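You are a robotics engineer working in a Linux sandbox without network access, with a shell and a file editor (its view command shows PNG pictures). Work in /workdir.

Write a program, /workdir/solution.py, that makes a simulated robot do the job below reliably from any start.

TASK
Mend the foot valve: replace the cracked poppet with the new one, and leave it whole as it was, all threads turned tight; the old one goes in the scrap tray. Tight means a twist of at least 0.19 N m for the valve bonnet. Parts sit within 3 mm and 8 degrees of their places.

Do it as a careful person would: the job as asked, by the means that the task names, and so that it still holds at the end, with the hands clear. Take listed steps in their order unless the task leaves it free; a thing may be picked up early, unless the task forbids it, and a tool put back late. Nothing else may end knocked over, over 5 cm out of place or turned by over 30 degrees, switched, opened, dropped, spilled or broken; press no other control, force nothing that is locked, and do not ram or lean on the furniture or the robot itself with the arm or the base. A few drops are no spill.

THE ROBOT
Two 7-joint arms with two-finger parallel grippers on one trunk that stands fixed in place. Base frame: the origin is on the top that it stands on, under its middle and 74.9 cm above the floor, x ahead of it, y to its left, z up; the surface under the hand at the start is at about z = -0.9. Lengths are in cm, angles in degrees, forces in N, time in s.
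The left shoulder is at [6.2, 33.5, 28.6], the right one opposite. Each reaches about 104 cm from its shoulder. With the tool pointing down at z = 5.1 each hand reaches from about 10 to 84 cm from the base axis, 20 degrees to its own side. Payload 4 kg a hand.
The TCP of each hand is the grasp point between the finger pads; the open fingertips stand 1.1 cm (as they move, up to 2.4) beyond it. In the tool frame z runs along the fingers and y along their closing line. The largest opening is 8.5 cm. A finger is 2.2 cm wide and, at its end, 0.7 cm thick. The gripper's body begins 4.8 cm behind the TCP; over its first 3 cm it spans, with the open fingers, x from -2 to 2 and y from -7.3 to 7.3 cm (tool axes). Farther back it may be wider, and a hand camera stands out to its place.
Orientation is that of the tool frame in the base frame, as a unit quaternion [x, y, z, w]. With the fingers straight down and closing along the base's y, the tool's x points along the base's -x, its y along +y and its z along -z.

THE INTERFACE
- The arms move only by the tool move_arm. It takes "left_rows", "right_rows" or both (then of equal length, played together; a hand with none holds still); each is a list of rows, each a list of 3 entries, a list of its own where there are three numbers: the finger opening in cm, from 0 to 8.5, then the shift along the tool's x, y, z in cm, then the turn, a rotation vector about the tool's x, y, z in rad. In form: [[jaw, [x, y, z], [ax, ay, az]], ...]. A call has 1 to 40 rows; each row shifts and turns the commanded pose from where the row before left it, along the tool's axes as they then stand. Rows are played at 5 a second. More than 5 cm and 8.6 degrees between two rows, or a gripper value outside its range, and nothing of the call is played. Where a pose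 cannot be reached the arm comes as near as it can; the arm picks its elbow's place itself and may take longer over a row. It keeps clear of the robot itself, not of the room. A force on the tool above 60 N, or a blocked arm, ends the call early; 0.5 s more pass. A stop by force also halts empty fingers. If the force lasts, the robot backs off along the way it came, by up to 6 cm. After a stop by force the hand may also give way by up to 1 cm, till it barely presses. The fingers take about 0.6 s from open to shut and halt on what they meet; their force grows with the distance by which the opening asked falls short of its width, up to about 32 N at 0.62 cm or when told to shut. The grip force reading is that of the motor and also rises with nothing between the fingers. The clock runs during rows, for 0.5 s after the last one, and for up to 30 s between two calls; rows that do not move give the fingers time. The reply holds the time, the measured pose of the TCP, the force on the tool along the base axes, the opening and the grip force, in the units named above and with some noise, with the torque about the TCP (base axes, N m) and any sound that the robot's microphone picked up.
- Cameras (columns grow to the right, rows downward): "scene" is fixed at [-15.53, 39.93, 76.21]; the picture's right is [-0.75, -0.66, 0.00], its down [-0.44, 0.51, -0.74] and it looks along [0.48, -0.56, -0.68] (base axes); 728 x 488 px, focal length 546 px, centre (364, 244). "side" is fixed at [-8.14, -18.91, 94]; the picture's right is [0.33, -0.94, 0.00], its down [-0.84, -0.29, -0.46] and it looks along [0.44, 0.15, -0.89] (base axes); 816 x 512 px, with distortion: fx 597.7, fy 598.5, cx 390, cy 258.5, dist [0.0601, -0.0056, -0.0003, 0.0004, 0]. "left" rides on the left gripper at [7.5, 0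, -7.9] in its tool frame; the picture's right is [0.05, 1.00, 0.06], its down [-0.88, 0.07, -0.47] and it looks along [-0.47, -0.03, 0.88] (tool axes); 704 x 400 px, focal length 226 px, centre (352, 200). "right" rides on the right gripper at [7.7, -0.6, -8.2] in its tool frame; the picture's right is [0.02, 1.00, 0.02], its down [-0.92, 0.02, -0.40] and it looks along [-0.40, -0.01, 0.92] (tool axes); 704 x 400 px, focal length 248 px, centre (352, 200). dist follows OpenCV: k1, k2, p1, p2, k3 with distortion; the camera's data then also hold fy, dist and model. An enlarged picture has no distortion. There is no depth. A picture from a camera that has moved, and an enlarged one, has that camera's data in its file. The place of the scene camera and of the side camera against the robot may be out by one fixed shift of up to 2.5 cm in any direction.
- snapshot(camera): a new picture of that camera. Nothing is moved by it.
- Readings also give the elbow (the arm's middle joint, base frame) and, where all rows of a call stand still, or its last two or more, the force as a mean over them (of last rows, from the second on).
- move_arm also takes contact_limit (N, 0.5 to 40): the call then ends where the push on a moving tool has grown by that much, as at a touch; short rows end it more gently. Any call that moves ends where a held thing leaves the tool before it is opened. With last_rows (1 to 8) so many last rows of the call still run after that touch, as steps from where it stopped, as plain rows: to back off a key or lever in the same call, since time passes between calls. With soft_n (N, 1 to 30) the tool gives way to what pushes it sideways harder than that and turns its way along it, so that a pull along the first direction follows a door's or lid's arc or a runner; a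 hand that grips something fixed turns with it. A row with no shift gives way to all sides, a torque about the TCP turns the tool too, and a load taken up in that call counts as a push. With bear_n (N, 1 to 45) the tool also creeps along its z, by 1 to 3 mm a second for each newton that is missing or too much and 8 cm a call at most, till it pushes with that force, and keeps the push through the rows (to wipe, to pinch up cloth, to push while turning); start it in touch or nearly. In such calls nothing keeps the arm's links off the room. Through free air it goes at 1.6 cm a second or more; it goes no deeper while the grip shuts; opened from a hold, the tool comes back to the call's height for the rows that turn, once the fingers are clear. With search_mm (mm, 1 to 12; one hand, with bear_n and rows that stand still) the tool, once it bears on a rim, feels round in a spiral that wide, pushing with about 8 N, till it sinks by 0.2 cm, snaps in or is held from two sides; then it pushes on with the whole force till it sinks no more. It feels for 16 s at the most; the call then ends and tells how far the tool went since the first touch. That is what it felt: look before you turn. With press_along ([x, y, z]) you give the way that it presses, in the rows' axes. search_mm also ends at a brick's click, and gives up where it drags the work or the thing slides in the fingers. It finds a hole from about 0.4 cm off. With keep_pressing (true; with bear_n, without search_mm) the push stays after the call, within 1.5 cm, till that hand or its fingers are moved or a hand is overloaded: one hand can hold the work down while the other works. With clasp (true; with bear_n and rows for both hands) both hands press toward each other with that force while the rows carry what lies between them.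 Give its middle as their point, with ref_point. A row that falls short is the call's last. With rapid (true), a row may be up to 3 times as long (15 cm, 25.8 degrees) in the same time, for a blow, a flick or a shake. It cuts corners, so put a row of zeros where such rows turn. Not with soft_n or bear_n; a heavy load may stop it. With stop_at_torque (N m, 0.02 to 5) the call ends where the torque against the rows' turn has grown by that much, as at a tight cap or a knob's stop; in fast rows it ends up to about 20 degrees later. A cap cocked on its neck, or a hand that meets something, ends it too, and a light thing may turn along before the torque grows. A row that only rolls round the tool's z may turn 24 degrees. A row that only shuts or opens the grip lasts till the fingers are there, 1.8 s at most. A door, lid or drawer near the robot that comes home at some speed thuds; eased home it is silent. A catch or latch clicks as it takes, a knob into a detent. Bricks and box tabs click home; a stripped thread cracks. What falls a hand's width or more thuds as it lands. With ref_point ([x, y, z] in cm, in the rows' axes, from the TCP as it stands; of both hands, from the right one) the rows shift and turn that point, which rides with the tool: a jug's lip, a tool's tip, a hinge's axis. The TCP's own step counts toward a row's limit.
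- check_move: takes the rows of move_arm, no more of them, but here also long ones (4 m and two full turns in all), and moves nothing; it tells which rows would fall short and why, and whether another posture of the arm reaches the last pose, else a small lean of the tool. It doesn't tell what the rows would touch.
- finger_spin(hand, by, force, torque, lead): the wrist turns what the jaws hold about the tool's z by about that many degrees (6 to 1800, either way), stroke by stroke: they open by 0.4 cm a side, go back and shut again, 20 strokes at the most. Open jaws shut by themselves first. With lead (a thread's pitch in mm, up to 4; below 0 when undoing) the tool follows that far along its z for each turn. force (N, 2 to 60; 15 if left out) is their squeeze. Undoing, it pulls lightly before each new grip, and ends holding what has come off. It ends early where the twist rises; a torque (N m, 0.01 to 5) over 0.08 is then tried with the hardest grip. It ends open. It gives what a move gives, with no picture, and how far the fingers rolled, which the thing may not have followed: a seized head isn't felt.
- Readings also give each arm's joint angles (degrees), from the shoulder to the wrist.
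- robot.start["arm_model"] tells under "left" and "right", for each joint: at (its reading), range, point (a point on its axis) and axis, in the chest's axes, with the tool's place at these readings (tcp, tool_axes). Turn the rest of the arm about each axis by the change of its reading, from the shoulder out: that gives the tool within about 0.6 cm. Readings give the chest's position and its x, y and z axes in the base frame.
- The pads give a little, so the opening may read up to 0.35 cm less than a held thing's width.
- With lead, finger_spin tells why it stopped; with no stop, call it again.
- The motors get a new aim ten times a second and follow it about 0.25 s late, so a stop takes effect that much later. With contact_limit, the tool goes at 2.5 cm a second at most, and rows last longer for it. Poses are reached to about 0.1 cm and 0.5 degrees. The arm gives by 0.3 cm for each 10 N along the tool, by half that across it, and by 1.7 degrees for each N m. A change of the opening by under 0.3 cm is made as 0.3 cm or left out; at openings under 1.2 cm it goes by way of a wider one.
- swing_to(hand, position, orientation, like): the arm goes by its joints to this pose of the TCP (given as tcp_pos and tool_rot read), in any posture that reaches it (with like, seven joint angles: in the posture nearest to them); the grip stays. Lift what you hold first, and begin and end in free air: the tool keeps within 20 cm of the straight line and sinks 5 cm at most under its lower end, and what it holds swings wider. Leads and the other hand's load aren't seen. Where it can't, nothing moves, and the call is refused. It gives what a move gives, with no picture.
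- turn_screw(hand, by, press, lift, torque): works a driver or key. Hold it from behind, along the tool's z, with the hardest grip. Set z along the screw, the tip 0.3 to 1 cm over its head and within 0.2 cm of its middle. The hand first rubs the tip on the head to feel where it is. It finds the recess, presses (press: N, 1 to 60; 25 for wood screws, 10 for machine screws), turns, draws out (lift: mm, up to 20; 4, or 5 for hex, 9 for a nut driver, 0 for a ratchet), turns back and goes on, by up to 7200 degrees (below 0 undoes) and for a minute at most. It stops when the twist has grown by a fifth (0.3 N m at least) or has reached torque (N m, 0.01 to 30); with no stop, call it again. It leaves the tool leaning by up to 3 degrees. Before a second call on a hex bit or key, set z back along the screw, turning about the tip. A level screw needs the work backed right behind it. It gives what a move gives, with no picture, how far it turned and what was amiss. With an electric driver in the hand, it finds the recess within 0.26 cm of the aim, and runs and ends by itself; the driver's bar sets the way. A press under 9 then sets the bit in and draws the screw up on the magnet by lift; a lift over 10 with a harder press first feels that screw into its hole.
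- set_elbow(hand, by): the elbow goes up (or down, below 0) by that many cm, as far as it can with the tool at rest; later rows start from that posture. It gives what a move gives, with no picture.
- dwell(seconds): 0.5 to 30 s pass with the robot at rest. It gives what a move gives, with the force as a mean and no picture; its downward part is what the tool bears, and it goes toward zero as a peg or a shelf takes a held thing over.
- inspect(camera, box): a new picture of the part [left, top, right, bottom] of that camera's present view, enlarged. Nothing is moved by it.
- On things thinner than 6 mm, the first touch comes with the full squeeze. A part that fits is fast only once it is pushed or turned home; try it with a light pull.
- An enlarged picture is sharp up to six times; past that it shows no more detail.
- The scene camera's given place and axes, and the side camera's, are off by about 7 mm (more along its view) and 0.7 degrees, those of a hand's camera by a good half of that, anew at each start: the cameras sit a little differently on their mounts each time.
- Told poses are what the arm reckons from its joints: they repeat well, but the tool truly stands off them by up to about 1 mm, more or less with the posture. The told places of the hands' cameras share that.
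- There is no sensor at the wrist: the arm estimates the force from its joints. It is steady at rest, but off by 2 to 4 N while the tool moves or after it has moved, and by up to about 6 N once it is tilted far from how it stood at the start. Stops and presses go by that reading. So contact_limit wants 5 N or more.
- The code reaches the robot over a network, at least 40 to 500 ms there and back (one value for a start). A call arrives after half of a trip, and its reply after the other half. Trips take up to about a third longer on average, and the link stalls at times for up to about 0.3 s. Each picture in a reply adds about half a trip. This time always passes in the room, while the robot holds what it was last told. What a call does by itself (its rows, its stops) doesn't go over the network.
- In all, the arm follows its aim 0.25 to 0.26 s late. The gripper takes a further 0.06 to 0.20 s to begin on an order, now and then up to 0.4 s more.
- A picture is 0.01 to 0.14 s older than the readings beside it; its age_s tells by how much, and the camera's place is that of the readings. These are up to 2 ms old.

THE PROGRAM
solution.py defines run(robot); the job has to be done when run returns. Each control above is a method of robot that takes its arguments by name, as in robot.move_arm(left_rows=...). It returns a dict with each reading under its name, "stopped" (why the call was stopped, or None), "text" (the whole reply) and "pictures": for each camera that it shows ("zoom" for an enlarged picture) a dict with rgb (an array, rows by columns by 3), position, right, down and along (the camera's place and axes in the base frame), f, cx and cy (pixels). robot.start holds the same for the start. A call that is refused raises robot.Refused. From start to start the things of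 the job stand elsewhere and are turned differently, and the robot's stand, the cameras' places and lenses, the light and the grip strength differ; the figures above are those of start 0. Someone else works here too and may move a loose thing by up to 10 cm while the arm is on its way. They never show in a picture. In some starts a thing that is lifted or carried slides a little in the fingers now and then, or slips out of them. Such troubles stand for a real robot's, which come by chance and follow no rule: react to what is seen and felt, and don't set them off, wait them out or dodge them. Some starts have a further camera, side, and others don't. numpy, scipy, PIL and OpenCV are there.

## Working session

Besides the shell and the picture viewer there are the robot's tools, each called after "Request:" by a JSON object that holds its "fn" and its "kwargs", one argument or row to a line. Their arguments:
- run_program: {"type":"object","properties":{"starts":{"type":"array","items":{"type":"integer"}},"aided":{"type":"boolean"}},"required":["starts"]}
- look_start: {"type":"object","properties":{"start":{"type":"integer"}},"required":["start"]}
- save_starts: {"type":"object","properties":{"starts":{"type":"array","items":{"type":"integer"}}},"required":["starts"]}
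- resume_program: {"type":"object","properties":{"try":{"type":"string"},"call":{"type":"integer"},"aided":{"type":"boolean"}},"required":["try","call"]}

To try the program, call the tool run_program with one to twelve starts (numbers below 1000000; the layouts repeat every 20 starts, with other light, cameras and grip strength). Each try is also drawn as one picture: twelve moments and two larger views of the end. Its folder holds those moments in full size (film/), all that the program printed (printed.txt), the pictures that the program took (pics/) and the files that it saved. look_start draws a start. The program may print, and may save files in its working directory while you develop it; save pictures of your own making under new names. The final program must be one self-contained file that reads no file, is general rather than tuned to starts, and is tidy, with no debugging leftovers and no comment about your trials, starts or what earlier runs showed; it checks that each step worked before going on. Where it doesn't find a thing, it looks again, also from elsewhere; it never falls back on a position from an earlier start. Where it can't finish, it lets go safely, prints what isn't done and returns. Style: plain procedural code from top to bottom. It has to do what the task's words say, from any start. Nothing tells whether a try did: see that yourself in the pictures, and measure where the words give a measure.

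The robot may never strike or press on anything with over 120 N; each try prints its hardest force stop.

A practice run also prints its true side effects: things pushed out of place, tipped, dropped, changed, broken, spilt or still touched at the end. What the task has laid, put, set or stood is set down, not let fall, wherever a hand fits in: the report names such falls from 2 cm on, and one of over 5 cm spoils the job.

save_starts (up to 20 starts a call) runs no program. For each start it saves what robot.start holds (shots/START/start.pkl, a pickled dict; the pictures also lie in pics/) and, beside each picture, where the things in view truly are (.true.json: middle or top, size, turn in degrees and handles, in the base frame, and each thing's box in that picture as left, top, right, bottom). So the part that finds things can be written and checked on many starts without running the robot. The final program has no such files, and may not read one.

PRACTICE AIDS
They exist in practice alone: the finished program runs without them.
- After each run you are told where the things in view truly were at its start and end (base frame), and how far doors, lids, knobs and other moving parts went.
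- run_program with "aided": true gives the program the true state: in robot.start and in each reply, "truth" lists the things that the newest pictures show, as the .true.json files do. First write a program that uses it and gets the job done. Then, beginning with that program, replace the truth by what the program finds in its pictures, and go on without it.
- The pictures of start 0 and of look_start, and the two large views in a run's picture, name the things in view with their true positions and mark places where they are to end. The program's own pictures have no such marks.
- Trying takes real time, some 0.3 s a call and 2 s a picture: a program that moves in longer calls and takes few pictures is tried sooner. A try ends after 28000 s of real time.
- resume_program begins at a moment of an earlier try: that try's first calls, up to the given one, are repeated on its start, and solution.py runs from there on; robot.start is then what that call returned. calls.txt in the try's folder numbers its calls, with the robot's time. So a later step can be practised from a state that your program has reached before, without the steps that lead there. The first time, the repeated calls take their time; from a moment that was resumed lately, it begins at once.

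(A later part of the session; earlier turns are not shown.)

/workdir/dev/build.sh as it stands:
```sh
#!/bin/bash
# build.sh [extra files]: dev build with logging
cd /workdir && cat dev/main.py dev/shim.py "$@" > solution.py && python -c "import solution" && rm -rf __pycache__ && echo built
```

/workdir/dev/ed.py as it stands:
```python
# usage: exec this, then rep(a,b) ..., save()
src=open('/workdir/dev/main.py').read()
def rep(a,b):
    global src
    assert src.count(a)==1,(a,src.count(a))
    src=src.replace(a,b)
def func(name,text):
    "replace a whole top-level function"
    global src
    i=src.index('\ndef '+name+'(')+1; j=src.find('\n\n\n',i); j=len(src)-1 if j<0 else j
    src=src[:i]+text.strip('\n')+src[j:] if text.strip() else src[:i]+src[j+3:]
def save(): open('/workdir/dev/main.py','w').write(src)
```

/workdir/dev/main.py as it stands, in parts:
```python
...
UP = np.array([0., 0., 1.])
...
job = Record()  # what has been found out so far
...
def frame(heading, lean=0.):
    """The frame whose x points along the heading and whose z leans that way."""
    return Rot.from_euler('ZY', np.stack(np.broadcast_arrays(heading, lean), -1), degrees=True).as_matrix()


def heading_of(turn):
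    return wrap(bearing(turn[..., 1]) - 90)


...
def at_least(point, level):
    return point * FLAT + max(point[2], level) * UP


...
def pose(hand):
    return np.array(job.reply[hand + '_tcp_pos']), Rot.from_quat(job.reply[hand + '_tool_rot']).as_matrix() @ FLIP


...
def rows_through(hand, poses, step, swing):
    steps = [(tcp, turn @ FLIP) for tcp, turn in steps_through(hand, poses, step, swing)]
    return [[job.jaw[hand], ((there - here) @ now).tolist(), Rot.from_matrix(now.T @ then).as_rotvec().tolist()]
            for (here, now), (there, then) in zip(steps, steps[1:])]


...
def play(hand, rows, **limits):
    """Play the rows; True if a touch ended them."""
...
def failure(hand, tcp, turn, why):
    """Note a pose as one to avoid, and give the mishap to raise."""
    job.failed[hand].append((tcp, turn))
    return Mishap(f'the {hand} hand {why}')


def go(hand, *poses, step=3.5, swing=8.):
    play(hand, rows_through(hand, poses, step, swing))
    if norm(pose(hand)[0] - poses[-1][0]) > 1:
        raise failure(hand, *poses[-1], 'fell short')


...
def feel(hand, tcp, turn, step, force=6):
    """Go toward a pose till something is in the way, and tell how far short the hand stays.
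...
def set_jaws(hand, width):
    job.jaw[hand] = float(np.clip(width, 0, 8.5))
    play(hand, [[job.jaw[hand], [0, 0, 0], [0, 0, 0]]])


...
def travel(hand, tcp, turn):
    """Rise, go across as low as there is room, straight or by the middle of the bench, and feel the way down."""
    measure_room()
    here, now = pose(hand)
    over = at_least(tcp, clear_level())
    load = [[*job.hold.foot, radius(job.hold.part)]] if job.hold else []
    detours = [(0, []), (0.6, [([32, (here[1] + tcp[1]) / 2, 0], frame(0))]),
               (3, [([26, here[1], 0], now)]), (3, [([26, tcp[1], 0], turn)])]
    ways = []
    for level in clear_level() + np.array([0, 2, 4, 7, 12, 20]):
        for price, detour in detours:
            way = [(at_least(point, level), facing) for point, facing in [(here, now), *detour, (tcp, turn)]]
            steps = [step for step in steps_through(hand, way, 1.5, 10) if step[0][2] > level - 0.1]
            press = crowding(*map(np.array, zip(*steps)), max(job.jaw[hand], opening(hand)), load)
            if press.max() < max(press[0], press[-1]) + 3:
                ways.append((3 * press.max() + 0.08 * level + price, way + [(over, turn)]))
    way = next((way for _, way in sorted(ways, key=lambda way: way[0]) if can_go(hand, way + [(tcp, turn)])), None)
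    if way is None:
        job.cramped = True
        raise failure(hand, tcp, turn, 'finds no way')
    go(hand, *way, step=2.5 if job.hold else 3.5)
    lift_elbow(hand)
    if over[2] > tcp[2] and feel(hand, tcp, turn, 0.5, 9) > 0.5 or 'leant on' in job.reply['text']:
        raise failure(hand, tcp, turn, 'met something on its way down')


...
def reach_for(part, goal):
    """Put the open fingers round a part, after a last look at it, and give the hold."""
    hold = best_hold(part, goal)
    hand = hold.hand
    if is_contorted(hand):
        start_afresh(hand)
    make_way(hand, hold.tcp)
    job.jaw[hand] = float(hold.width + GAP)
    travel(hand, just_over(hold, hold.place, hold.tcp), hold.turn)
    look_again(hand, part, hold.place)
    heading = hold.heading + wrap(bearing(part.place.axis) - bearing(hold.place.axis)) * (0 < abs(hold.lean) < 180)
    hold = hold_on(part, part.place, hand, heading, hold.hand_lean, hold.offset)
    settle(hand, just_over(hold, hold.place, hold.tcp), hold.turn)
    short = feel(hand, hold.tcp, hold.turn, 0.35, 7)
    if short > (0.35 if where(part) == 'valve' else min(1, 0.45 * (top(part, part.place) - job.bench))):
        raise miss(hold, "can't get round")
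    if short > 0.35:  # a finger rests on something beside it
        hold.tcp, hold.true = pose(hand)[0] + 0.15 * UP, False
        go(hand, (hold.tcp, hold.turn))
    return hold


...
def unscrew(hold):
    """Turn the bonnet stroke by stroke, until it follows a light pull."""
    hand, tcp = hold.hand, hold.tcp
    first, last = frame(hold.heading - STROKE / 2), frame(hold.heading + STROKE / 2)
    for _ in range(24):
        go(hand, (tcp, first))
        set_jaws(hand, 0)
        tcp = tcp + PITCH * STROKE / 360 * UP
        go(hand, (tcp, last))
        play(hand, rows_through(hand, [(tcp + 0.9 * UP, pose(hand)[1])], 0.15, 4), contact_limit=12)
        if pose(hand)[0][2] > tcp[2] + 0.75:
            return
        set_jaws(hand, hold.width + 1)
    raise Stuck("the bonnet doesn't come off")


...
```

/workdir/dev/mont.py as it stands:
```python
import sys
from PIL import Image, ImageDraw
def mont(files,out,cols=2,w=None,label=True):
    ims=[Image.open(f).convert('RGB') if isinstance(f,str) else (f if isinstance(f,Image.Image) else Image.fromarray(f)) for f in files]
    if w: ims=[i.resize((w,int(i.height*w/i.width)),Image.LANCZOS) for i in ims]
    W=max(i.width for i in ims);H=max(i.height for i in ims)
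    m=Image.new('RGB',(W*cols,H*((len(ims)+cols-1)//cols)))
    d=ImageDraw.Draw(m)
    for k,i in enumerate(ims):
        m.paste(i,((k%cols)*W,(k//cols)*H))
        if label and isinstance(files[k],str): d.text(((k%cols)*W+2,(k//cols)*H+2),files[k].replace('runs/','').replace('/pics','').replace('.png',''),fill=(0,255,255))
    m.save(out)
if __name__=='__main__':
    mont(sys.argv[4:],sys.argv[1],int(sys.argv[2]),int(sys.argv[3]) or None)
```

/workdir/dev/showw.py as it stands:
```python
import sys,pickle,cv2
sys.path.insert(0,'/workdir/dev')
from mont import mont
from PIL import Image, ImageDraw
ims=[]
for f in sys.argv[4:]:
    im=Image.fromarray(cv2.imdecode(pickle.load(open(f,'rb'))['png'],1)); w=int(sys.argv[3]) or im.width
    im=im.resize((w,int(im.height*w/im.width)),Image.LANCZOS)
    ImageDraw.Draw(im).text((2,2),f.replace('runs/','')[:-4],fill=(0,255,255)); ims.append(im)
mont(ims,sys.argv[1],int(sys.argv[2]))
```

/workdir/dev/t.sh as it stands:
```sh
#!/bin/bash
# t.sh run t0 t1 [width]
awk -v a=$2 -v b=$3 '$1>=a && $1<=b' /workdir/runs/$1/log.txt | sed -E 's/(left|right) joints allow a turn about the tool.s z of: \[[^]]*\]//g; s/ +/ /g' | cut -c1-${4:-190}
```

```bash
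cd /workdir && cp dev/main.py dev/main_039.py
dev/t.sh 039_start6009 0 400 400 | grep -E "best_hold|out of reach|swin|PRINT" | cut -c1-330; dev/t.sh 039_start6009 290 312 150; echo; dev/t.sh 039_start6010 500 800 400 | grep -E "best_hold|refine|PRINT|swin|REFUSED|> lower" | cut -c1-200;  dev/t.sh 039_start6010 590 605 170
```

```text
 3.6 . swin r 0 [37.96, -30.0, 42.0] h0/l-0 F [1.1, -3.4, -1.2] Mz 0.08 o 8.53 j [0, 1, -5, 84, 0, 94, -5] ez 70
 12.8 . swin l 0 [37.98, 30.05, 42.03] h0/l0 F [0.3, -1.3, 1.2] Mz 0.11 o 8.53 j [8, 1, 3, 84, 0, 94, -5] ez 70
 93.5 . swin r 0 [11.17, -60.53, 35.56] h-34/l0 F [2.4, -0.4, -0.3] Mz 0.03 o 8.48 j [23, -33, 61, 103, 29, 94, 0] ez 63
 116.3 . swin r 0 [37.96, -29.95, 41.98] h0/l-0 F [2.3, -2.0, -1.7] Mz 0.13 o 8.48 j [9, 0, 4, 84, 0, 94, -5] ez 70
 141.0 = best_hold bonnet bench -> hold(left h15 l0 s0 tcp[ 15.1 -26.29 13.35] foot[ 0. 0. -9.21]) cpu 0.3 strain 5.4
 152.8 . swin r 0 [12.44, -60.22, 35.6] h-32/l-0 F [1.6, 0.4, -0.3] Mz 0.02 o 6.0 j [25, -33, 61, 103, 29, 94, 1] ez 64
 167.6 . move l 6 [15.24, -26.15, 13.55] h-23/l0 F [-0.1, 0.2, -0.6] Mz -0.09 o 4.4 j [74, 48, -14, 65, 12, 67, -65] ez 56 left hand out of reach, approached as far as the arm can: row 6 (row 6: the arm would meet the robot's body; short by 0.0 cm and 7.0 degrees)
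 190.3 . move l 12 [15.29, -26.38, 13.3] h-23/l0 F [1.0, 0.8, 0.4] Mz 0.14 o 4.04 j [75, 48, -11, 64, 9, 67, -63] ez 56 left hand out of reach, approached as far as the arm can: row 12 (row 12: the arm would meet the robot's body; short by 0.0 cm and 7.0 degrees)
 202.3 . move l 12 [15.18, -26.42, 13.5] h-23/l-0 F [0.2, -0.1, -0.5] Mz -0.12 o 4.04 j [76, 48, -10, 65, 8, 67, -63] ez 56 left hand out of reach, approached as far as the arm can: row 12 (row 12: the arm would meet the robot's body; short by 0.0 cm and 7.0 degrees)
 214.7 . move l 12 [15.26, -26.34, 13.57] h-24/l0 F [-0.1, 0.0, 0.0] Mz 0.16 o 4.04 j [76, 48, -10, 65, 7, 66, -62] ez 56 left hand out of reach, approached as far as the arm can: row 12 (row 12: the arm would meet the robot's body; short by 0.0 cm and 6.0 degrees)
 226.0 . move l 12 [15.19, -26.23, 13.7] h-23/l0 F [-0.7, -0.1, 0.7] Mz -0.03 o 4.04 j [76, 47, -9, 65, 7, 66, -62] ez 56 left hand out of reach, approached as far as the arm can: row 12 (row 12: the arm would meet the robot's body; short by 0.0 cm and 7.0 degrees)
 237.8 . move l 12 [15.28, -26.18, 13.64] h-24/l0 F [0.3, 0.7, -0.2] Mz 0.07 o 4.04 j [76, 48, -8, 65, 6, 67, -61] ez 56 left hand out of reach, approached as far as the arm can: row 12 (row 12: the arm would meet the robot's body; short by 0.0 cm and 6.0 degrees)
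 249.5 . move l 12 [15.24, -26.17, 13.86] h-24/l-0 F [-0.7, -0.2, -0.8] Mz -0.16 o 4.04 j [77, 47, -7, 65, 6, 67, -61] ez 56 left hand out of reach, approached as far as the arm can: row 12 (row 12: the arm would meet the robot's body; short by 0.0 cm and 7.0 degrees)
 260.9 . move l 12 [15.33, -26.14, 13.81] h-25/l-0 F [-0.1, -0.6, 0.4] Mz 0.15 o 4.04 j [77, 47, -7, 65, 6, 67, -60] ez 56 left hand out of reach, approached as far as the arm can: row 12 (row 12: the arm would meet the robot's body; short by 0.0 cm and 5.0 degrees)
 272.8 . move l 12 [15.23, -26.15, 13.92] h-25/l-0 F [-0.2, -0.5, -0.1] Mz 0.04 o 4.04 j [77, 47, -7, 65, 5, 67, -59] ez 56 left hand out of reach, approached as far as the arm can: row 12 (row 12: the arm would meet the robot's body; short by 0.0 cm and 5.0 degrees)
 284.2 . move l 12 [15.2, -26.2, 13.99] h-25/l0 F [0.0, 0.4, -1.4] Mz 0.02 o 4.04 j [77, 47, -6, 65, 5, 67, -59] ez 56 left hand out of reach, approached as far as the arm can: row 12 (row 12: the arm would meet the robot's body; short by 0.0 cm and 5.0 degrees)
 311.7 PRINT Trying again: the left hand can't lift the bonnet
 325.0 = best_hold bonnet bench -> hold(left h-15 l0 s0 tcp[ 15.03 -26.23 13.96] foot[ 0. 0. -9.21]) cpu 0.1 strain 7.8
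 342.6 . move l 6 [15.2, -26.23, 14.13] h-25/l-0 F [-1.4, -0.3, 1.1] Mz 0.01 o 4.44 j [76, 47, -9, 65, 7, 67, -60] ez 56 left hand out of reach, approached as far as the arm can: row 2 (row 2: the arm would meet the robot's body; short by 0.0 cm and 5.0 degrees)
 375.5 = best_hold stem guide bench -> hold(left h-15 l0 s0 tcp[ 15.1 -26.29 11.38] foot[ 0. 0. -3.]) cpu 0.5 strain 3.4
 292.2 . move l 6 12 [15.14, -26.18, 14.09] h60/l-0 F [-3.9, -4.9, -9.2] Mz -0.02 o 2.84 j [87, 47, 13, 65, -10, 68, -134] ez 56
 294.3 . move l 1 [15.15, -26.17, 14.07] h60/l-0 F [-1.3, 0.1, 0.2] Mz 0.12 o 4.04 j [87, 47, 13, 65, -10, 68, -134] ez 56
 296.1 . move l 12 [15.5, -26.09, 14.83] h-30/l0 F [-0.2, -0.4, -1.0] Mz 0.05 o 4.04 j [77, 47, -7, 64, 6, 68, -54] ez 57
 299.4 . move l 1 [15.32, -26.32, 14.84] h-30/l-0 F [0.0, -3.8, -0.9] Mz 0.09 o 2.84 j [77, 47, -7, 64, 6, 68, -54] ez 57
 300.9 . move l 12 [15.25, -26.08, 14.87] h60/l0 F [-3.0, 4.0, 11.4] Mz -0.15 o 2.84 j [87, 46, 14, 65, -11, 68, -133] ez 57
 304.2 . move l 1 12 [15.28, -26.1, 14.87] h60/l0 F [-3.3, 4.0, 10.5] Mz -0.07 o 2.84 j [87, 46, 14, 65, -11, 68, -133] ez 57
 305.4 . move l 7 14 [15.29, -26.2, 17.13] h60/l-0 F [0.1, -0.1, -5.5] Mz 0.0 o 2.84 j [88, 45, 14, 62, -10, 72, -134] ez 57
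 307.7 . move l 8 6 [15.26, -26.05, 14.86] h60/l-0 F [0.6, 1.5, -1.2] Mz 0.0 o 2.84 j [87, 46, 14, 65, -11, 68, -134] ez 57 stopped in row 8 (left han
 310.6 . move l 1 6 [15.26, -26.05, 14.86] h60/l-0 F [1.1, 6.9, -1.0] Mz -0.05 o 2.84 j [87, 46, 14, 65, -11, 69, -134] ez 57
 311.7 PRINT Trying again: the left hand can't lift the bonnet
 311.7 > back_off
 311.7 . move l 1 [15.27, -26.06, 14.89] h60/l-0 F [0.9, 1.3, 1.2] Mz -0.04 o 4.24 j [87, 46, 14, 65, -11, 69, -134] ez 57

 507.6 > lower hold(right h15 l0 s0 tcp[21.55 3.43 9.64] foot[ 0.03 0. -6.55]) {cost=0.46 tcp=[26.97 26.99 6.5 ] turn=h15/l-0 place={foot=[27. 27. -0.04] axis=[0. 0. 1.]}}
 521.4 refine cracked poppet 1 {foot=[26.99 26.99 0.01] axis=[0. 0. 1.] score=0.74} moved [ 0.07 -0.02 0.06]
 521.4 = best_hold new poppet valve -> hold(left h-37 l5 s108 tcp[ 3.96 -8.46 2.42] foot[ 4.75 0. -0.32]) cpu 0.3 strain 2.5
 539.5 refine new poppet 1 {foot=[ 7.75 -11.35 1.67] axis=[-0.78 0.59 -0.22] score=0.71} moved [ 0.05 0.06 -0.01]
 565.1 > lower hold(left h-37 l5 s108 tcp[ 3.99 -8.52 2.4 ] foot[ 4.72 -0. -0.4 ]) {cost=42.48 tcp=[31.5 -0.27 2.49] turn=h-90/l5 place={foot=[31.5 -4.94 1.68] axis=[-0. 0.97 -0.22]}}
 576.9 refine new poppet 1 {foot=[31.53 -4.92 1.69] axis=[ 0.01 0.97 -0.22] score=0.64} moved [0. 0.01 0.01]
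 576.9 = best_hold new poppet valve -> hold(left h-90 l-55 s48 tcp[31.57 1.81 2.02] foot[ 3.58 0. -5.71]) cpu 0.4 strain 3.1
 582.8 . swin l 0 [37.97, 30.0, 42.04] h0/l-0 F [-0.9, -0.8, 1.9] Mz 0.08 o 2.56 j [-10, 1, -15, 84, 0, 94, -5] ez 70
 599.3 refine new poppet 1 {foot=[31.44 -4.77 1.68] axis=[ 0.01 0.97 -0.22] score=0.66} moved [ 0.01 0.05 -0. ]
 603.5 PRINT Trying again: the left hand can't get round the new poppet
 703.8 = best_hold new poppet valve -> hold(right h-49 l5 s108 tcp[ 9.79 21.26 2.42] foot[ 4.75 0. -0.32]) cpu 0.1 strain 2.9
 715.4 REFUSED swing_to it found no way there; nothing moved
 715.4 PRINT Keeping the posture: it found no way there; nothing moved
 726.2 refine new poppet 1 {foot=[12.97 17.6 1.66] axis=[-0.63 0.74 -0.22] score=0.68} moved [ 0. 0.01 -0.02]
 749.8 > lower hold(right h-49 l5 s108 tcp[ 9.9 21.18 2.4 ] foot[ 4.75 -0. -0.36]) {cost=46.94 tcp=[31.5 -0.24 2.46] turn=h-90/l5 place={foot=[31.5 -4.94 1.68] axis=[-0. 0.97 -0.22]}}
 762.4 refine new poppet 1 {foot=[31.59 -4.89 1.64] axis=[-0. 0.97 -0.22] score=0.65} moved [ 0.04 0.06 -0.04]
 762.4 = best_hold new poppet valve -> hold(right h-90 l-50 s53 tcp[31.56 1.76 2.09] foot[ 3.93 0. -5.38]) cpu 0.4 strain 5.5
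 771.4 refine new poppet 1 {foot=[31.57 -4.86 1.7 ] axis=[ 0. 0.97 -0.22] score=0.64} moved [-0.02 0.03 0.06]
 595.3 . move l 15 9 [31.52, 1.8, 7.15] h-90/l-55 F [-2.8, -1.8, 0.1] Mz 0.43 o 2.56 j [56, 72, 65, 142, -103, 116, 175] ez 40
 599.3 look w038_pick_up.pkl [31.55 -1.49 0.89]
 599.3 refine new poppet 1 {foot=[31.44 -4.77 1.68] axis=[ 0.01 0.97 -0.22] score=0.66} moved [ 0.01 0.05 -0. ]
 599.3 = locate left new poppet {foot=[31.53 -4.92 1.69] axis=[ 0.01 0.97 -0.22] score=0.64} 1.20 -> {foot=[31.44 -4.77 1.68] axis=[ 0.01 0.97 -0.22] score=0.66} cpu 0.0 
 599.3 . move l 1 [31.54, 1.94, 7.15] h-90/l-55 F [-2.7, -1.6, 0.9] Mz 0.35 o 2.56 j [56, 73, 66, 142, -103, 117, 175] ez 40
 601.2 . move l 15 7 [31.7, 1.8, 5.18] h-90/l-54 F [-2.4, -1.7, 1.1] Mz 0.44 o 2.56 j [56, 76, 63, 141, -106, 116, 175] ez 38 left hand out of reach, approached as far as
 603.5 PRINT Trying again: the left hand can't get round the new poppet
 603.5 > back_off
 603.5 . move l 19 20 [31.7, 1.77, 14.46] h-90/l-55 F [-2.2, -1.9, -0.1] Mz 0.17 o 2.56 j [55, 48, 62, 142, -93, 96, 167] ez 55
```

```bash
cd /workdir && diff -q dev/main.py dev/main_039.py; python - <<'E'
exec(open('/workdir/dev/ed.py').read())
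rep('''        go(hand, (tcp, first))
        set_jaws(hand, 0)
''','''        go(hand, (tcp, first))
        if 'out of reach' in job.reply['text']:  # shorten the stroke
            first = frame(heading_of(pose(hand)[1]) + 10)
            go(hand, (tcp, first))
        set_jaws(hand, 0)
''')
rep('''        play(hand, rows_through(hand, [(tcp + 0.9 * UP, pose(hand)[1])], 0.15, 4), contact_limit=12)
        if pose(hand)[0][2] > tcp[2] + 0.75:
''','''        here, now = pose(hand)
        play(hand, rows_through(hand, [(at_least(tcp, here[2]) + 0.9 * UP, now)], 0.15, 4), contact_limit=12)
        if pose(hand)[0][2] > max(tcp[2], here[2]) + 0.75:
''')
rep('''    short = feel(hand, hold.tcp, hold.turn, 0.35, 7)
''','''    short = feel(hand, hold.tcp, hold.turn, 0.35, 7)
    if short > 0.35 and 'out of reach' in job.reply['text']:
        raise failure(hand, hold.tcp, hold.turn, 'fell short')
''')
save()
E
cp dev/main.py dev/main_040.py
grep -c "out of reach" runs/02[45]_*/log.txt runs/039_*/log.txt | grep -v ":0"; dev/t.sh 039_start6009 850 1127 420 | grep " fing " | cut -c1-60,115-330; dev/build.sh
```

```text
runs/024_start309/log.txt:12
runs/024_start314/log.txt:4
runs/025_start308/log.txt:1
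runs/025_start329/log.txt:12
runs/039_start6009/log.txt:11
runs/039_start6010/log.txt:1
 862.0 . fing l 0 [15.12, -26.23, 13.63] h-0/l0 F [-1.0, -0.8] ez 56 fingers rolled: 90.0 strokes: 2
 879.4 . fing l 0 [15.07, -26.2, 13.64] h0/l0 F [-0.5, 0.3,  56 fingers rolled: 90.0 strokes: 2
 896.7 . fing l 0 [15.19, -26.21, 13.76] h-0/l-0 F [-0.6, 0.ez 56 fingers rolled: 90.0 strokes: 2
 914.0 . fing l 0 [15.16, -26.21, 13.71] h-0/l0 F [-1.2, -1. ez 56 fingers rolled: 90.0 strokes: 2
 931.4 . fing l 0 [15.17, -26.21, 13.7] h0/l0 F [-1.3, 0.0,  57 fingers rolled: 90.0 strokes: 2
 948.7 . fing l 0 [15.14, -26.13, 13.71] h0/l0 F [0.0, -0.9, 57 fingers rolled: 90.0 strokes: 2
 966.0 . fing l 0 [15.14, -26.2, 13.72] h-0/l-0 F [-1.0, 0.4ez 57 fingers rolled: 90.0 strokes: 2
 983.4 . fing l 0 [15.22, -26.23, 13.75] h-0/l-0 F [-0.8, -1 ez 56 fingers rolled: 90.0 strokes: 2
1000.7 . fing l 0 [15.15, -26.23, 13.74] h-0/l0 F [-2.0, -0. ez 57 fingers rolled: 90.0 strokes: 2
1018.1 . fing l 0 [15.12, -26.2, 13.62] h0/l0 F [-1.2, -1.1, 56 fingers rolled: 90.0 strokes: 2
1035.4 . fing l 0 [15.03, -26.21, 13.72] h-0/l-0 F [-1.6, -0 ez 57 fingers rolled: 90.0 strokes: 2
1052.8 . fing l 0 [15.17, -26.14, 13.83] h66/l-0 F [-1.7, -1-139] ez 56 fingers rolled: 57.0 strokes: 3 stopped: the twist at the wrist rose to the torque asked for
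1077.0 . fing l 0 [15.19, -26.19, 13.74] h30/l-0 F [-1.5, 0.7] ez 56 fingers rolled: 0.0 strokes: 2 stopped: the twist at the wrist rose to the torque asked for
built
```

```bash
cd /workdir && cmp dev/main.py dev/main_040.py && dev/build.sh && ls runs | tail -2
```

```text
built
039_start6018
039_start6019
```

Request:
{"fn": "run_program", "kwargs": {
  "starts": [7009,7029,7049,7010,7030,7014,7016,7005]
}}

```text
start 7009: the program ran to its end; ended at 994 s after 403 calls; force stops 0; side effects: none; picture: runs/040_start7009/film.png
truly, at the start (base frame, cm): new poppet middle [23.9, -22.9, 2.9], turned -103.0 degrees; stem guide middle [15.2, -26.3, 9.1], turned -94.0 degrees; valve bonnet middle [15.2, -26.3, 9.1], turned -94.0 degrees; cracked poppet middle [15.2, -26.3, 6.4], turned -94.0 degrees; scrap tray top [20.2, -5.0, -0.2], turned -93.0 degrees; leaflet middle [46.3, -28.0, 13.0], turned -87.0 degrees; float arm carton middle [46.4, -67.8, 5.5], turned -104.0 degrees; poppet block middle [26.2, -37.9, 2.8], turned -80.0 degrees; check valve carton middle [49.4, 14.8, 5.5], turned -152.0 degrees
truly, at the end (base frame, cm): new poppet middle [15.2, -26.3, 6.4], turned -103.0 degrees; stem guide middle [15.2, -26.3, 9.1], turned -100.0 degrees; valve bonnet middle [15.2, -26.3, 9.1], turned -102.0 degrees; cracked poppet middle [21.0, -5.0, 3.3], turned -94.0 degrees; scrap tray top [20.2, -5.0, -0.2], turned -93.0 degrees; leaflet middle [46.3, -28.0, 13.0], turned -87.0 degrees; suction hose coil middle [31.7, 34.3, 2.8], turned 31.0 degrees; poppet block middle [26.2, -37.9, 2.8], turned -80.0 degrees
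990 The valve is mended.

start 7029: the program ran to its end; ended at 1031 s after 430 calls; force stops 0; side effects: none; picture: runs/040_start7029/film.png
truly, at the start (base frame, cm): new poppet middle [23.9, -22.9, 2.9], turned -103.0 degrees; stem guide middle [15.2, -26.3, 9.1], turned -94.0 degrees; valve bonnet middle [15.2, -26.3, 9.1], turned -94.0 degrees; cracked poppet middle [15.2, -26.3, 6.4], turned -94.0 degrees; scrap tray top [20.2, -5.0, -0.2], turned -93.0 degrees; float arm carton middle [46.4, -67.8, 5.5], turned -104.0 degrees; leaflet middle [46.3, -28.0, 13.0], turned -87.0 degrees; poppet block middle [26.2, -37.9, 2.8], turned -80.0 degrees; check valve carton middle [49.4, 14.8, 5.5], turned -152.0 degrees
truly, at the end (base frame, cm): new poppet middle [15.2, -26.3, 6.4], turned -88.0 degrees; stem guide middle [15.2, -26.4, 9.1], turned -95.0 degrees; valve bonnet middle [15.2, -26.3, 9.1], turned -82.0 degrees; cracked poppet middle [20.0, -5.0, 3.3], turned -110.0 degrees; scrap tray top [20.2, -5.0, -0.2], turned -93.0 degrees; leaflet middle [46.3, -28.0, 13.0], turned -87.0 degrees; suction hose coil middle [31.7, 34.3, 2.8], turned 31.0 degrees; poppet block middle [26.2, -37.9, 2.8], turned -80.0 degrees
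265 Trying again: the left hand fell short
349 Trying again: the left hand fell short
350 Trying again: the left hand finds no way
1027 The valve is mended.

start 7049: the program ran to its end; ended at 960 s after 418 calls; force stops 0; side effects: none; picture: runs/040_start7049/film.png
truly, at the start (base frame, cm): new poppet middle [23.9, -22.9, 2.9], turned -103.0 degrees; stem guide middle [15.2, -26.3, 9.1], turned -94.0 degrees; valve bonnet middle [15.2, -26.3, 9.1], turned -94.0 degrees; scrap tray top [20.2, -5.0, -0.2], turned -93.0 degrees; leaflet middle [46.3, -28.0, 13.0], turned -87.0 degrees; check valve carton middle [49.4, 14.8, 5.5], turned -152.0 degrees; scrap tray middle [20.2, -5.0, 0.9], turned -93.0 degrees; float arm carton middle [46.4, -67.8, 5.5], turned -104.0 degrees; poppet block middle [26.2, -37.9, 2.8], turned -80.0 degrees
truly, at the end (base frame, cm): new poppet middle [15.2, -26.2, 6.4], turned -104.0 degrees; stem guide middle [15.1, -26.2, 9.1], turned -93.0 degrees; valve bonnet middle [15.2, -26.3, 9.1], turned -98.0 degrees; cracked poppet middle [21.0, -5.0, 3.3], turned -95.0 degrees; scrap tray top [20.2, -5.0, -0.2], turned -93.0 degrees; leaflet middle [46.3, -28.0, 13.0], turned -87.0 degrees; suction hose coil middle [31.7, 34.3, 2.8], turned 31.0 degrees; poppet block middle [26.2, -37.9, 2.8], turned -80.0 degrees
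186 Trying again: the bonnet has slipped out of the fingers
957 The valve is mended.

start 7010: the program ran to its end; ended at 872 s after 437 calls; force stops 0; side effects: none; picture: runs/040_start7010/film.png
truly, at the start (base frame, cm): 
truly, at the end (base frame, cm): 
869 The valve is mended.

start 7030: the program ran to its end; ended at 1557 s after 706 calls; force stops 0; side effects: none; picture: runs/040_start7030/film.png
truly, at the start (base frame, cm): 
truly, at the end (base frame, cm): 
1553 The valve is mended.

start 7014: the program ran to its end; ended at 788 s after 404 calls; force stops 0; side effects: none; picture: runs/040_start7014/film.png
truly, at the start (base frame, cm): new poppet middle [12.4, -26.7, 2.7], turned -165.0 degrees; stem guide middle [25.4, -3.8, 8.9], turned -94.0 degrees; valve bonnet middle [25.4, -3.8, 8.9], turned -94.0 degrees; scrap tray top [27.6, 20.4, -0.3], turned -100.0 degrees; leaflet middle [50.6, -2.2, 12.5], turned -89.0 degrees; scrap tray middle [27.6, 20.4, 0.8], turned -100.0 degrees; poppet block middle [19.8, -18.5, 0.3], turned -75.0 degrees; float arm carton middle [52.0, -38.6, 5.6], turned -76.0 degrees
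truly, at the end (base frame, cm): 
785 The valve is mended.

start 7016: the program ran to its end; ended at 928 s after 414 calls; force stops 0; side effects: none; picture: runs/040_start7016/film.png
truly, at the start (base frame, cm): 
truly, at the end (base frame, cm): 
309 Trying again: the bonnet has slipped out of the fingers
924 The valve is mended.

start 7005: the program ran to its end; ended at 838 s after 387 calls; force stops 0; side effects: none; picture: runs/040_start7005/film.png
truly, at the start (base frame, cm): new poppet middle [39.5, -25.1, 3.0], turned 159.0 degrees; stem guide middle [27.2, -8.4, 9.3], turned -96.0 degrees; valve bonnet middle [27.2, -8.4, 9.3], turned -96.0 degrees; cracked poppet middle [27.2, -8.4, 6.5], turned -96.0 degrees; scrap tray top [20.4, 14.9, -0.2], turned -77.0 degrees; float arm carton middle [52.0, -49.4, 8.2], turned 41.0 degrees; leaflet middle [59.7, -6.4, 12.2], turned -109.0 degrees; poppet block middle [37.3, -18.6, 0.5], turned -63.0 degrees; check valve carton middle [61.5, 30.6, 5.9], turned -111.0 degrees; coupling carton middle [27.9, -68.1, 10.4], turned -128.0 degrees
truly, at the end (base frame, cm): new poppet middle [27.2, -8.4, 6.5], turned 144.0 degrees; stem guide middle [27.3, -8.4, 9.3], turned -97.0 degrees; valve bonnet middle [27.2, -8.4, 9.3], turned -123.0 degrees; cracked poppet middle [20.0, 15.1, 3.4], turned -96.0 degrees; scrap tray top [20.4, 14.9, -0.2], turned -77.0 degrees; coupling carton middle [27.9, -68.1, 10.4], turned -128.0 degrees; float arm carton middle [52.0, -49.4, 8.2], turned 41.0 degrees; check valve carton middle [61.5, 30.6, 5.9], turned -111.0 degrees; suction hose coil middle [43.0, 51.0, 2.9], turned -145.0 degrees
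834 The valve is mended.
```

```bash
cd /workdir
dev/t.sh 040_start7029 240 266 300 | cut -c1-125; echo; dev/t.sh 040_start7029 265 400 400 | grep -E "best_hold|out of reach|PRINT" | cut -c1-130; echo; dev/t.sh 040_start7030 0 1600 300 | grep -E "> (hunt|pick_up|tighten|close_views)" | cut -c1-95 | uniq -f1 | head -40
```

```text
 240.0 . move l 10 [15.28, -26.47, 13.56] h-13/l-0 F [0.6, -0.2, 1.3] Mz 0.08 o 4.05 j [68, 50, -28, 65, 23, 68, -83] ez 55
 243.0 . move l 1 [15.31, -26.31, 13.61] h-13/l-0 F [1.0, 3.1, 2.2] Mz 0.01 o 3.08 j [67, 50, -28, 65, 23, 68, -83] ez 55
 244.5 . move l 10 [15.26, -26.21, 13.62] h60/l-0 F [1.2, 4.4, 0.0] Mz -0.06 o 3.08 j [75, 48, -11, 64, 9, 67, -146] ez 56
 247.3 . move l 8 12 [15.26, -26.21, 13.63] h60/l-0 F [1.2, 4.5, 0.5] Mz -0.03 o 3.08 j [75, 48, -11, 64, 9, 67, -146] ez 56 
 249.4 . move l 1 [15.26, -26.22, 13.65] h60/l-0 F [1.3, -0.7, 0.5] Mz 0.04 o 4.05 j [75, 48, -11, 64, 9, 67, -146] ez 56
 251.1 . move l 10 [15.33, -26.53, 13.83] h-12/l0 F [1.0, -1.1, -0.2] Mz 0.15 o 4.05 j [67, 50, -28, 64, 22, 69, -82] ez 55
 253.9 . move l 1 [15.34, -26.3, 13.83] h-12/l0 F [1.5, 3.4, 2.2] Mz 0.22 o 3.0 j [67, 50, -28, 64, 22, 69, -82] ez 55
 255.3 . move l 10 [15.33, -26.1, 13.85] h60/l-0 F [1.5, 8.1, 2.1] Mz 0.13 o 2.85 j [75, 48, -11, 65, 9, 67, -146] ez 56
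 258.2 . move l 7 12 [15.32, -26.12, 13.86] h60/l-1 F [2.7, 6.4, -10.0] Mz 0.18 o 2.85 j [76, 48, -11, 64, 9, 68, -146] ez 56
 260.5 . move l 1 [15.32, -26.12, 13.85] h60/l-1 F [0.2, -0.9, 0.6] Mz 0.22 o 4.05 j [76, 48, -11, 64, 9, 68, -146] ez 56
 262.2 . move l 10 [15.16, -26.78, 14.77] h-13/l0 F [-0.6, 3.4, 0.3] Mz 0.23 o 4.08 j [68, 50, -28, 63, 22, 70, -82] ez 55
 265.1 PRINT Trying again: the left hand fell short
 265.1 > back_off
 265.1 > pick_up bonnet bench
 265.1 = best_hold bonnet bench -> hold(left h45 l0 s0 tcp[ 15.28 -26.29 13.44] foot[ 0. 0. -9.24]) cpu 0.3 strain 7.0
 265.1 . move l 19 [15.23, -26.43, 17.56] h45/l0 F [1.1, -0.2, 0.8] Mz 0.11 o 4.4 j [72, 47, -18, 61, 14, 72, -134] ez 57

 265.1 PRINT Trying again: the left hand fell short
 265.1 = best_hold bonnet bench -> hold(left h45 l0 s0 tcp[ 15.28 -26.29 13.44] foot[ 0. 0. -9.24]) cpu 0.3 strain 7.0
 347.2 . move l 3 [15.18, -26.31, 21.15] h90/l0 F [-0.3, 1.0, -3.6] Mz 0.13 o 2.85 j [85, 44, 9, 58, -6, 77, -166] ez 58 left hand
 348.7 PRINT Trying again: the left hand fell short
 348.7 . move l 3 20 [15.18, -26.3, 21.1] h90/l0 F [-0.6, 1.0, -3.8] Mz 0.13 o 2.85 j [85, 44, 9, 58, -6, 77, -166] ez 58 left han
 349.7 PRINT Trying again: the left hand finds no way
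 390.8 = best_hold stem guide bench -> hold(left h30 l0 s0 tcp[ 15.23 -26.29 11.42] foot[ 0. 0. -3.]) cpu 0.4 strain 4.5

 95.0 > close_views bonnet {foot=[21. 3.5 4.17] axis=[0. 0. 1.]}
 104.1 > hunt new poppet
 115.5 > close_views new poppet {foot=[ 7.52 -11.28 1.38] axis=[-0.77 0.6 -0.22] score=0.61}
 273.1 > close_views new poppet {foot=[ 7.92 -11.81 1.51] axis=[-0.77 0.59 -0.23] score=0.64}
 593.1 > close_views new poppet {foot=[ 8.45 -12.17 1.34] axis=[-0.77 0.6 -0.24] score=0.74}
 624.2 > pick_up bonnet bench
 833.7 > pick_up stem guide bench
 871.1 > pick_up spring bench
 911.9 > pick_up spacer bench
 956.1 > pick_up cracked poppet tray
 996.0 > pick_up new poppet valve
1144.3 > pick_up spacer valve
1216.9 > pick_up spring valve
1260.2 > pick_up stem guide valve
1297.0 > pick_up bonnet valve
1344.7 > tighten
1531.0 > close_views bonnet {foot=[21.5 3.45 4.31] axis=[0. 0. 1.]}
```

```bash
cd /workdir && dev/t.sh 040_start7030 100 625 400 | grep -E "view, view\]|look w.*close_views" | sed -E 's/new poppet//; s/ cpu.*//' | cut -c1-230; echo; dev/t.sh 040_start7029 262 263 600 | cut -c120-; dev/t.sh 040_start7029 345 366 600 | uniq -f1 | cut -c1-290 | awk 'NR<8 || /move|swin|set_/' | head -16; dev/t.sh 040_start7029 0 262 600 | grep -E "swin|out of reach" | cut -c1-290 | tail -4
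python dev/showw.py /tmp/m.png 3 450 $(ls runs/040_start7030/w*close_views.pkl | sed -n '3,8p')
```

```text
 104.1 look w014_close_views.pkl [21. 3.5 9.03]
 104.1 = close_views -> [view, view]
 139.6 look w022_close_views.pkl [ 4.8 -9.16 0.62]
 146.1 look w023_close_views.pkl [ 4.8 -9.16 0.62]
 146.1 = close_views -> [view, view]
 146.1 = best_fit [view, view]  {foot=[ 7.52 -11.28 1.38] axis=[-0.77 0.6 -0.22] score=0.61} -> {foot=[ 7.9 -11.25 1.54] axis=[-0.79 0.59 -0.18] score=0.48}
 146.1 = is_it [view, view]  {foot=[ 7.9 -11.25 1.54] axis=[-0.79 0.59 -0.18] score=0.48} -> False
 295.0 look w095_close_views.pkl [ 5.19 -9.73 0.71]
 305.3 look w096_close_views.pkl [ 5.19 -9.73 0.71]
 305.3 = close_views -> [view, view]
 305.3 = best_fit [view, view]  {foot=[ 7.92 -11.81 1.51] axis=[-0.77 0.59 -0.23] score=0.64} -> {foot=[ 7.7 -11.58 1.24] axis=[-0.77 0.6 -0.23] score=0.50}
 305.3 = is_it [view, view]  {foot=[ 7.7 -11.58 1.24] axis=[-0.77 0.6 -0.23] score=0.50} -> False
 613.9 look w237_close_views.pkl [ 5.75 -10.07 0.51]
 624.2 look w238_close_views.pkl [ 5.75 -10.07 0.51]
 624.2 = close_views -> [view, view]
 624.2 = best_fit [view, view]  {foot=[ 8.45 -12.17 1.34] axis=[-0.77 0.6 -0.24] score=0.74} -> {foot=[ 7.65 -11.52 1.23] axis=[-0.77 0.59 -0.22] score=0.50}
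 624.2 = is_it [view, view]  {foot=[ 7.65 -11.52 1.23] axis=[-0.77 0.59 -0.22] score=0.50} -> True

 55
 345.0 . move l 7 14 [15.28, -26.34, 18.14] h90/l-0 F [-0.2, 0.5, -4.1] Mz 0.0 o 2.85 j [85, 45, 9, 61, -7, 73, -166] ez 58
 347.2 . move l 3 [15.18, -26.31, 21.15] h90/l0 F [-0.3, 1.0, -3.6] Mz 0.13 o 2.85 j [85, 44, 9, 58, -6, 77, -166] ez 58 left hand out of reach, approached as far as the arm can: row 3 (row 3: the arm would meet the other arm; short by 1.5 cm and 0.0 degrees)
 348.7 PRINT Trying again: the left hand fell short
 348.7 > back_off
 348.7 . move l 3 20 [15.18, -26.3, 21.1] h90/l0 F [-0.6, 1.0, -3.8] Mz 0.13 o 2.85 j [85, 44, 9, 58, -6, 77, -166] ez 58 left hand out of reach, approached as far as the arm can: row 1 (row 1: the arm would meet the other arm; short by 0.5 cm and 0.0 degrees)
 349.7 > put_down bench
 349.7 CHECK left hand would fall short: row 1 (row 1: the arm would meet the other arm; short by 8.5 cm and 0.0 degrees; another posture of the arm reaches the last pose)
 349.7 . move l 3 20 [15.18, -26.32, 22.49] h90/l3 F [0.5, -0.5, -3.7] Mz 0.05 o 2.85 j [84, 41, 9, 62, -8, 74, -165] ez 60
 360.0 . move l 28 [38.24, 30.05, 41.7] h-0/l0 F [-0.1, -0.5, -3.8] Mz 0.21 o 2.85 j [29, 1, 25, 85, 0, 94, -3] ez 70
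 88.7 . swin r 0 [12.75, -60.13, 35.58] h-31/l-0 F [0.1, -1.6, 0.4] Mz 0.02 o 8.53 j [26, -33, 61, 103, 28, 94, 1] ez 63
 110.9 . swin r 0 [37.98, -29.94, 42.05] h0/l-0 F [-1.4, -0.5, 1.3] Mz 0.03 o 8.53 j [11, 0, 5, 84, 0, 94, -5] ez 70
 146.1 . swin r 0 [12.31, -60.28, 35.58] h-32/l-0 F [-1.0, -1.8, -1.3] Mz 0.05 o 6.05 j [25, -33, 60, 103, 29, 94, 1] ez 63
 162.4 . move l 6 [15.28, -26.29, 13.44] h-22/l-0 F [0.9, -0.1, 1.1] Mz 0.17 o 4.45 j [66, 52, -32, 64, 26, 70, -75] ez 54 left hand out of reach, approached as far as the arm can: row 6 (row 6: the arm would meet the robot's body; short by 0.0 cm and 7.0 degrees)
```

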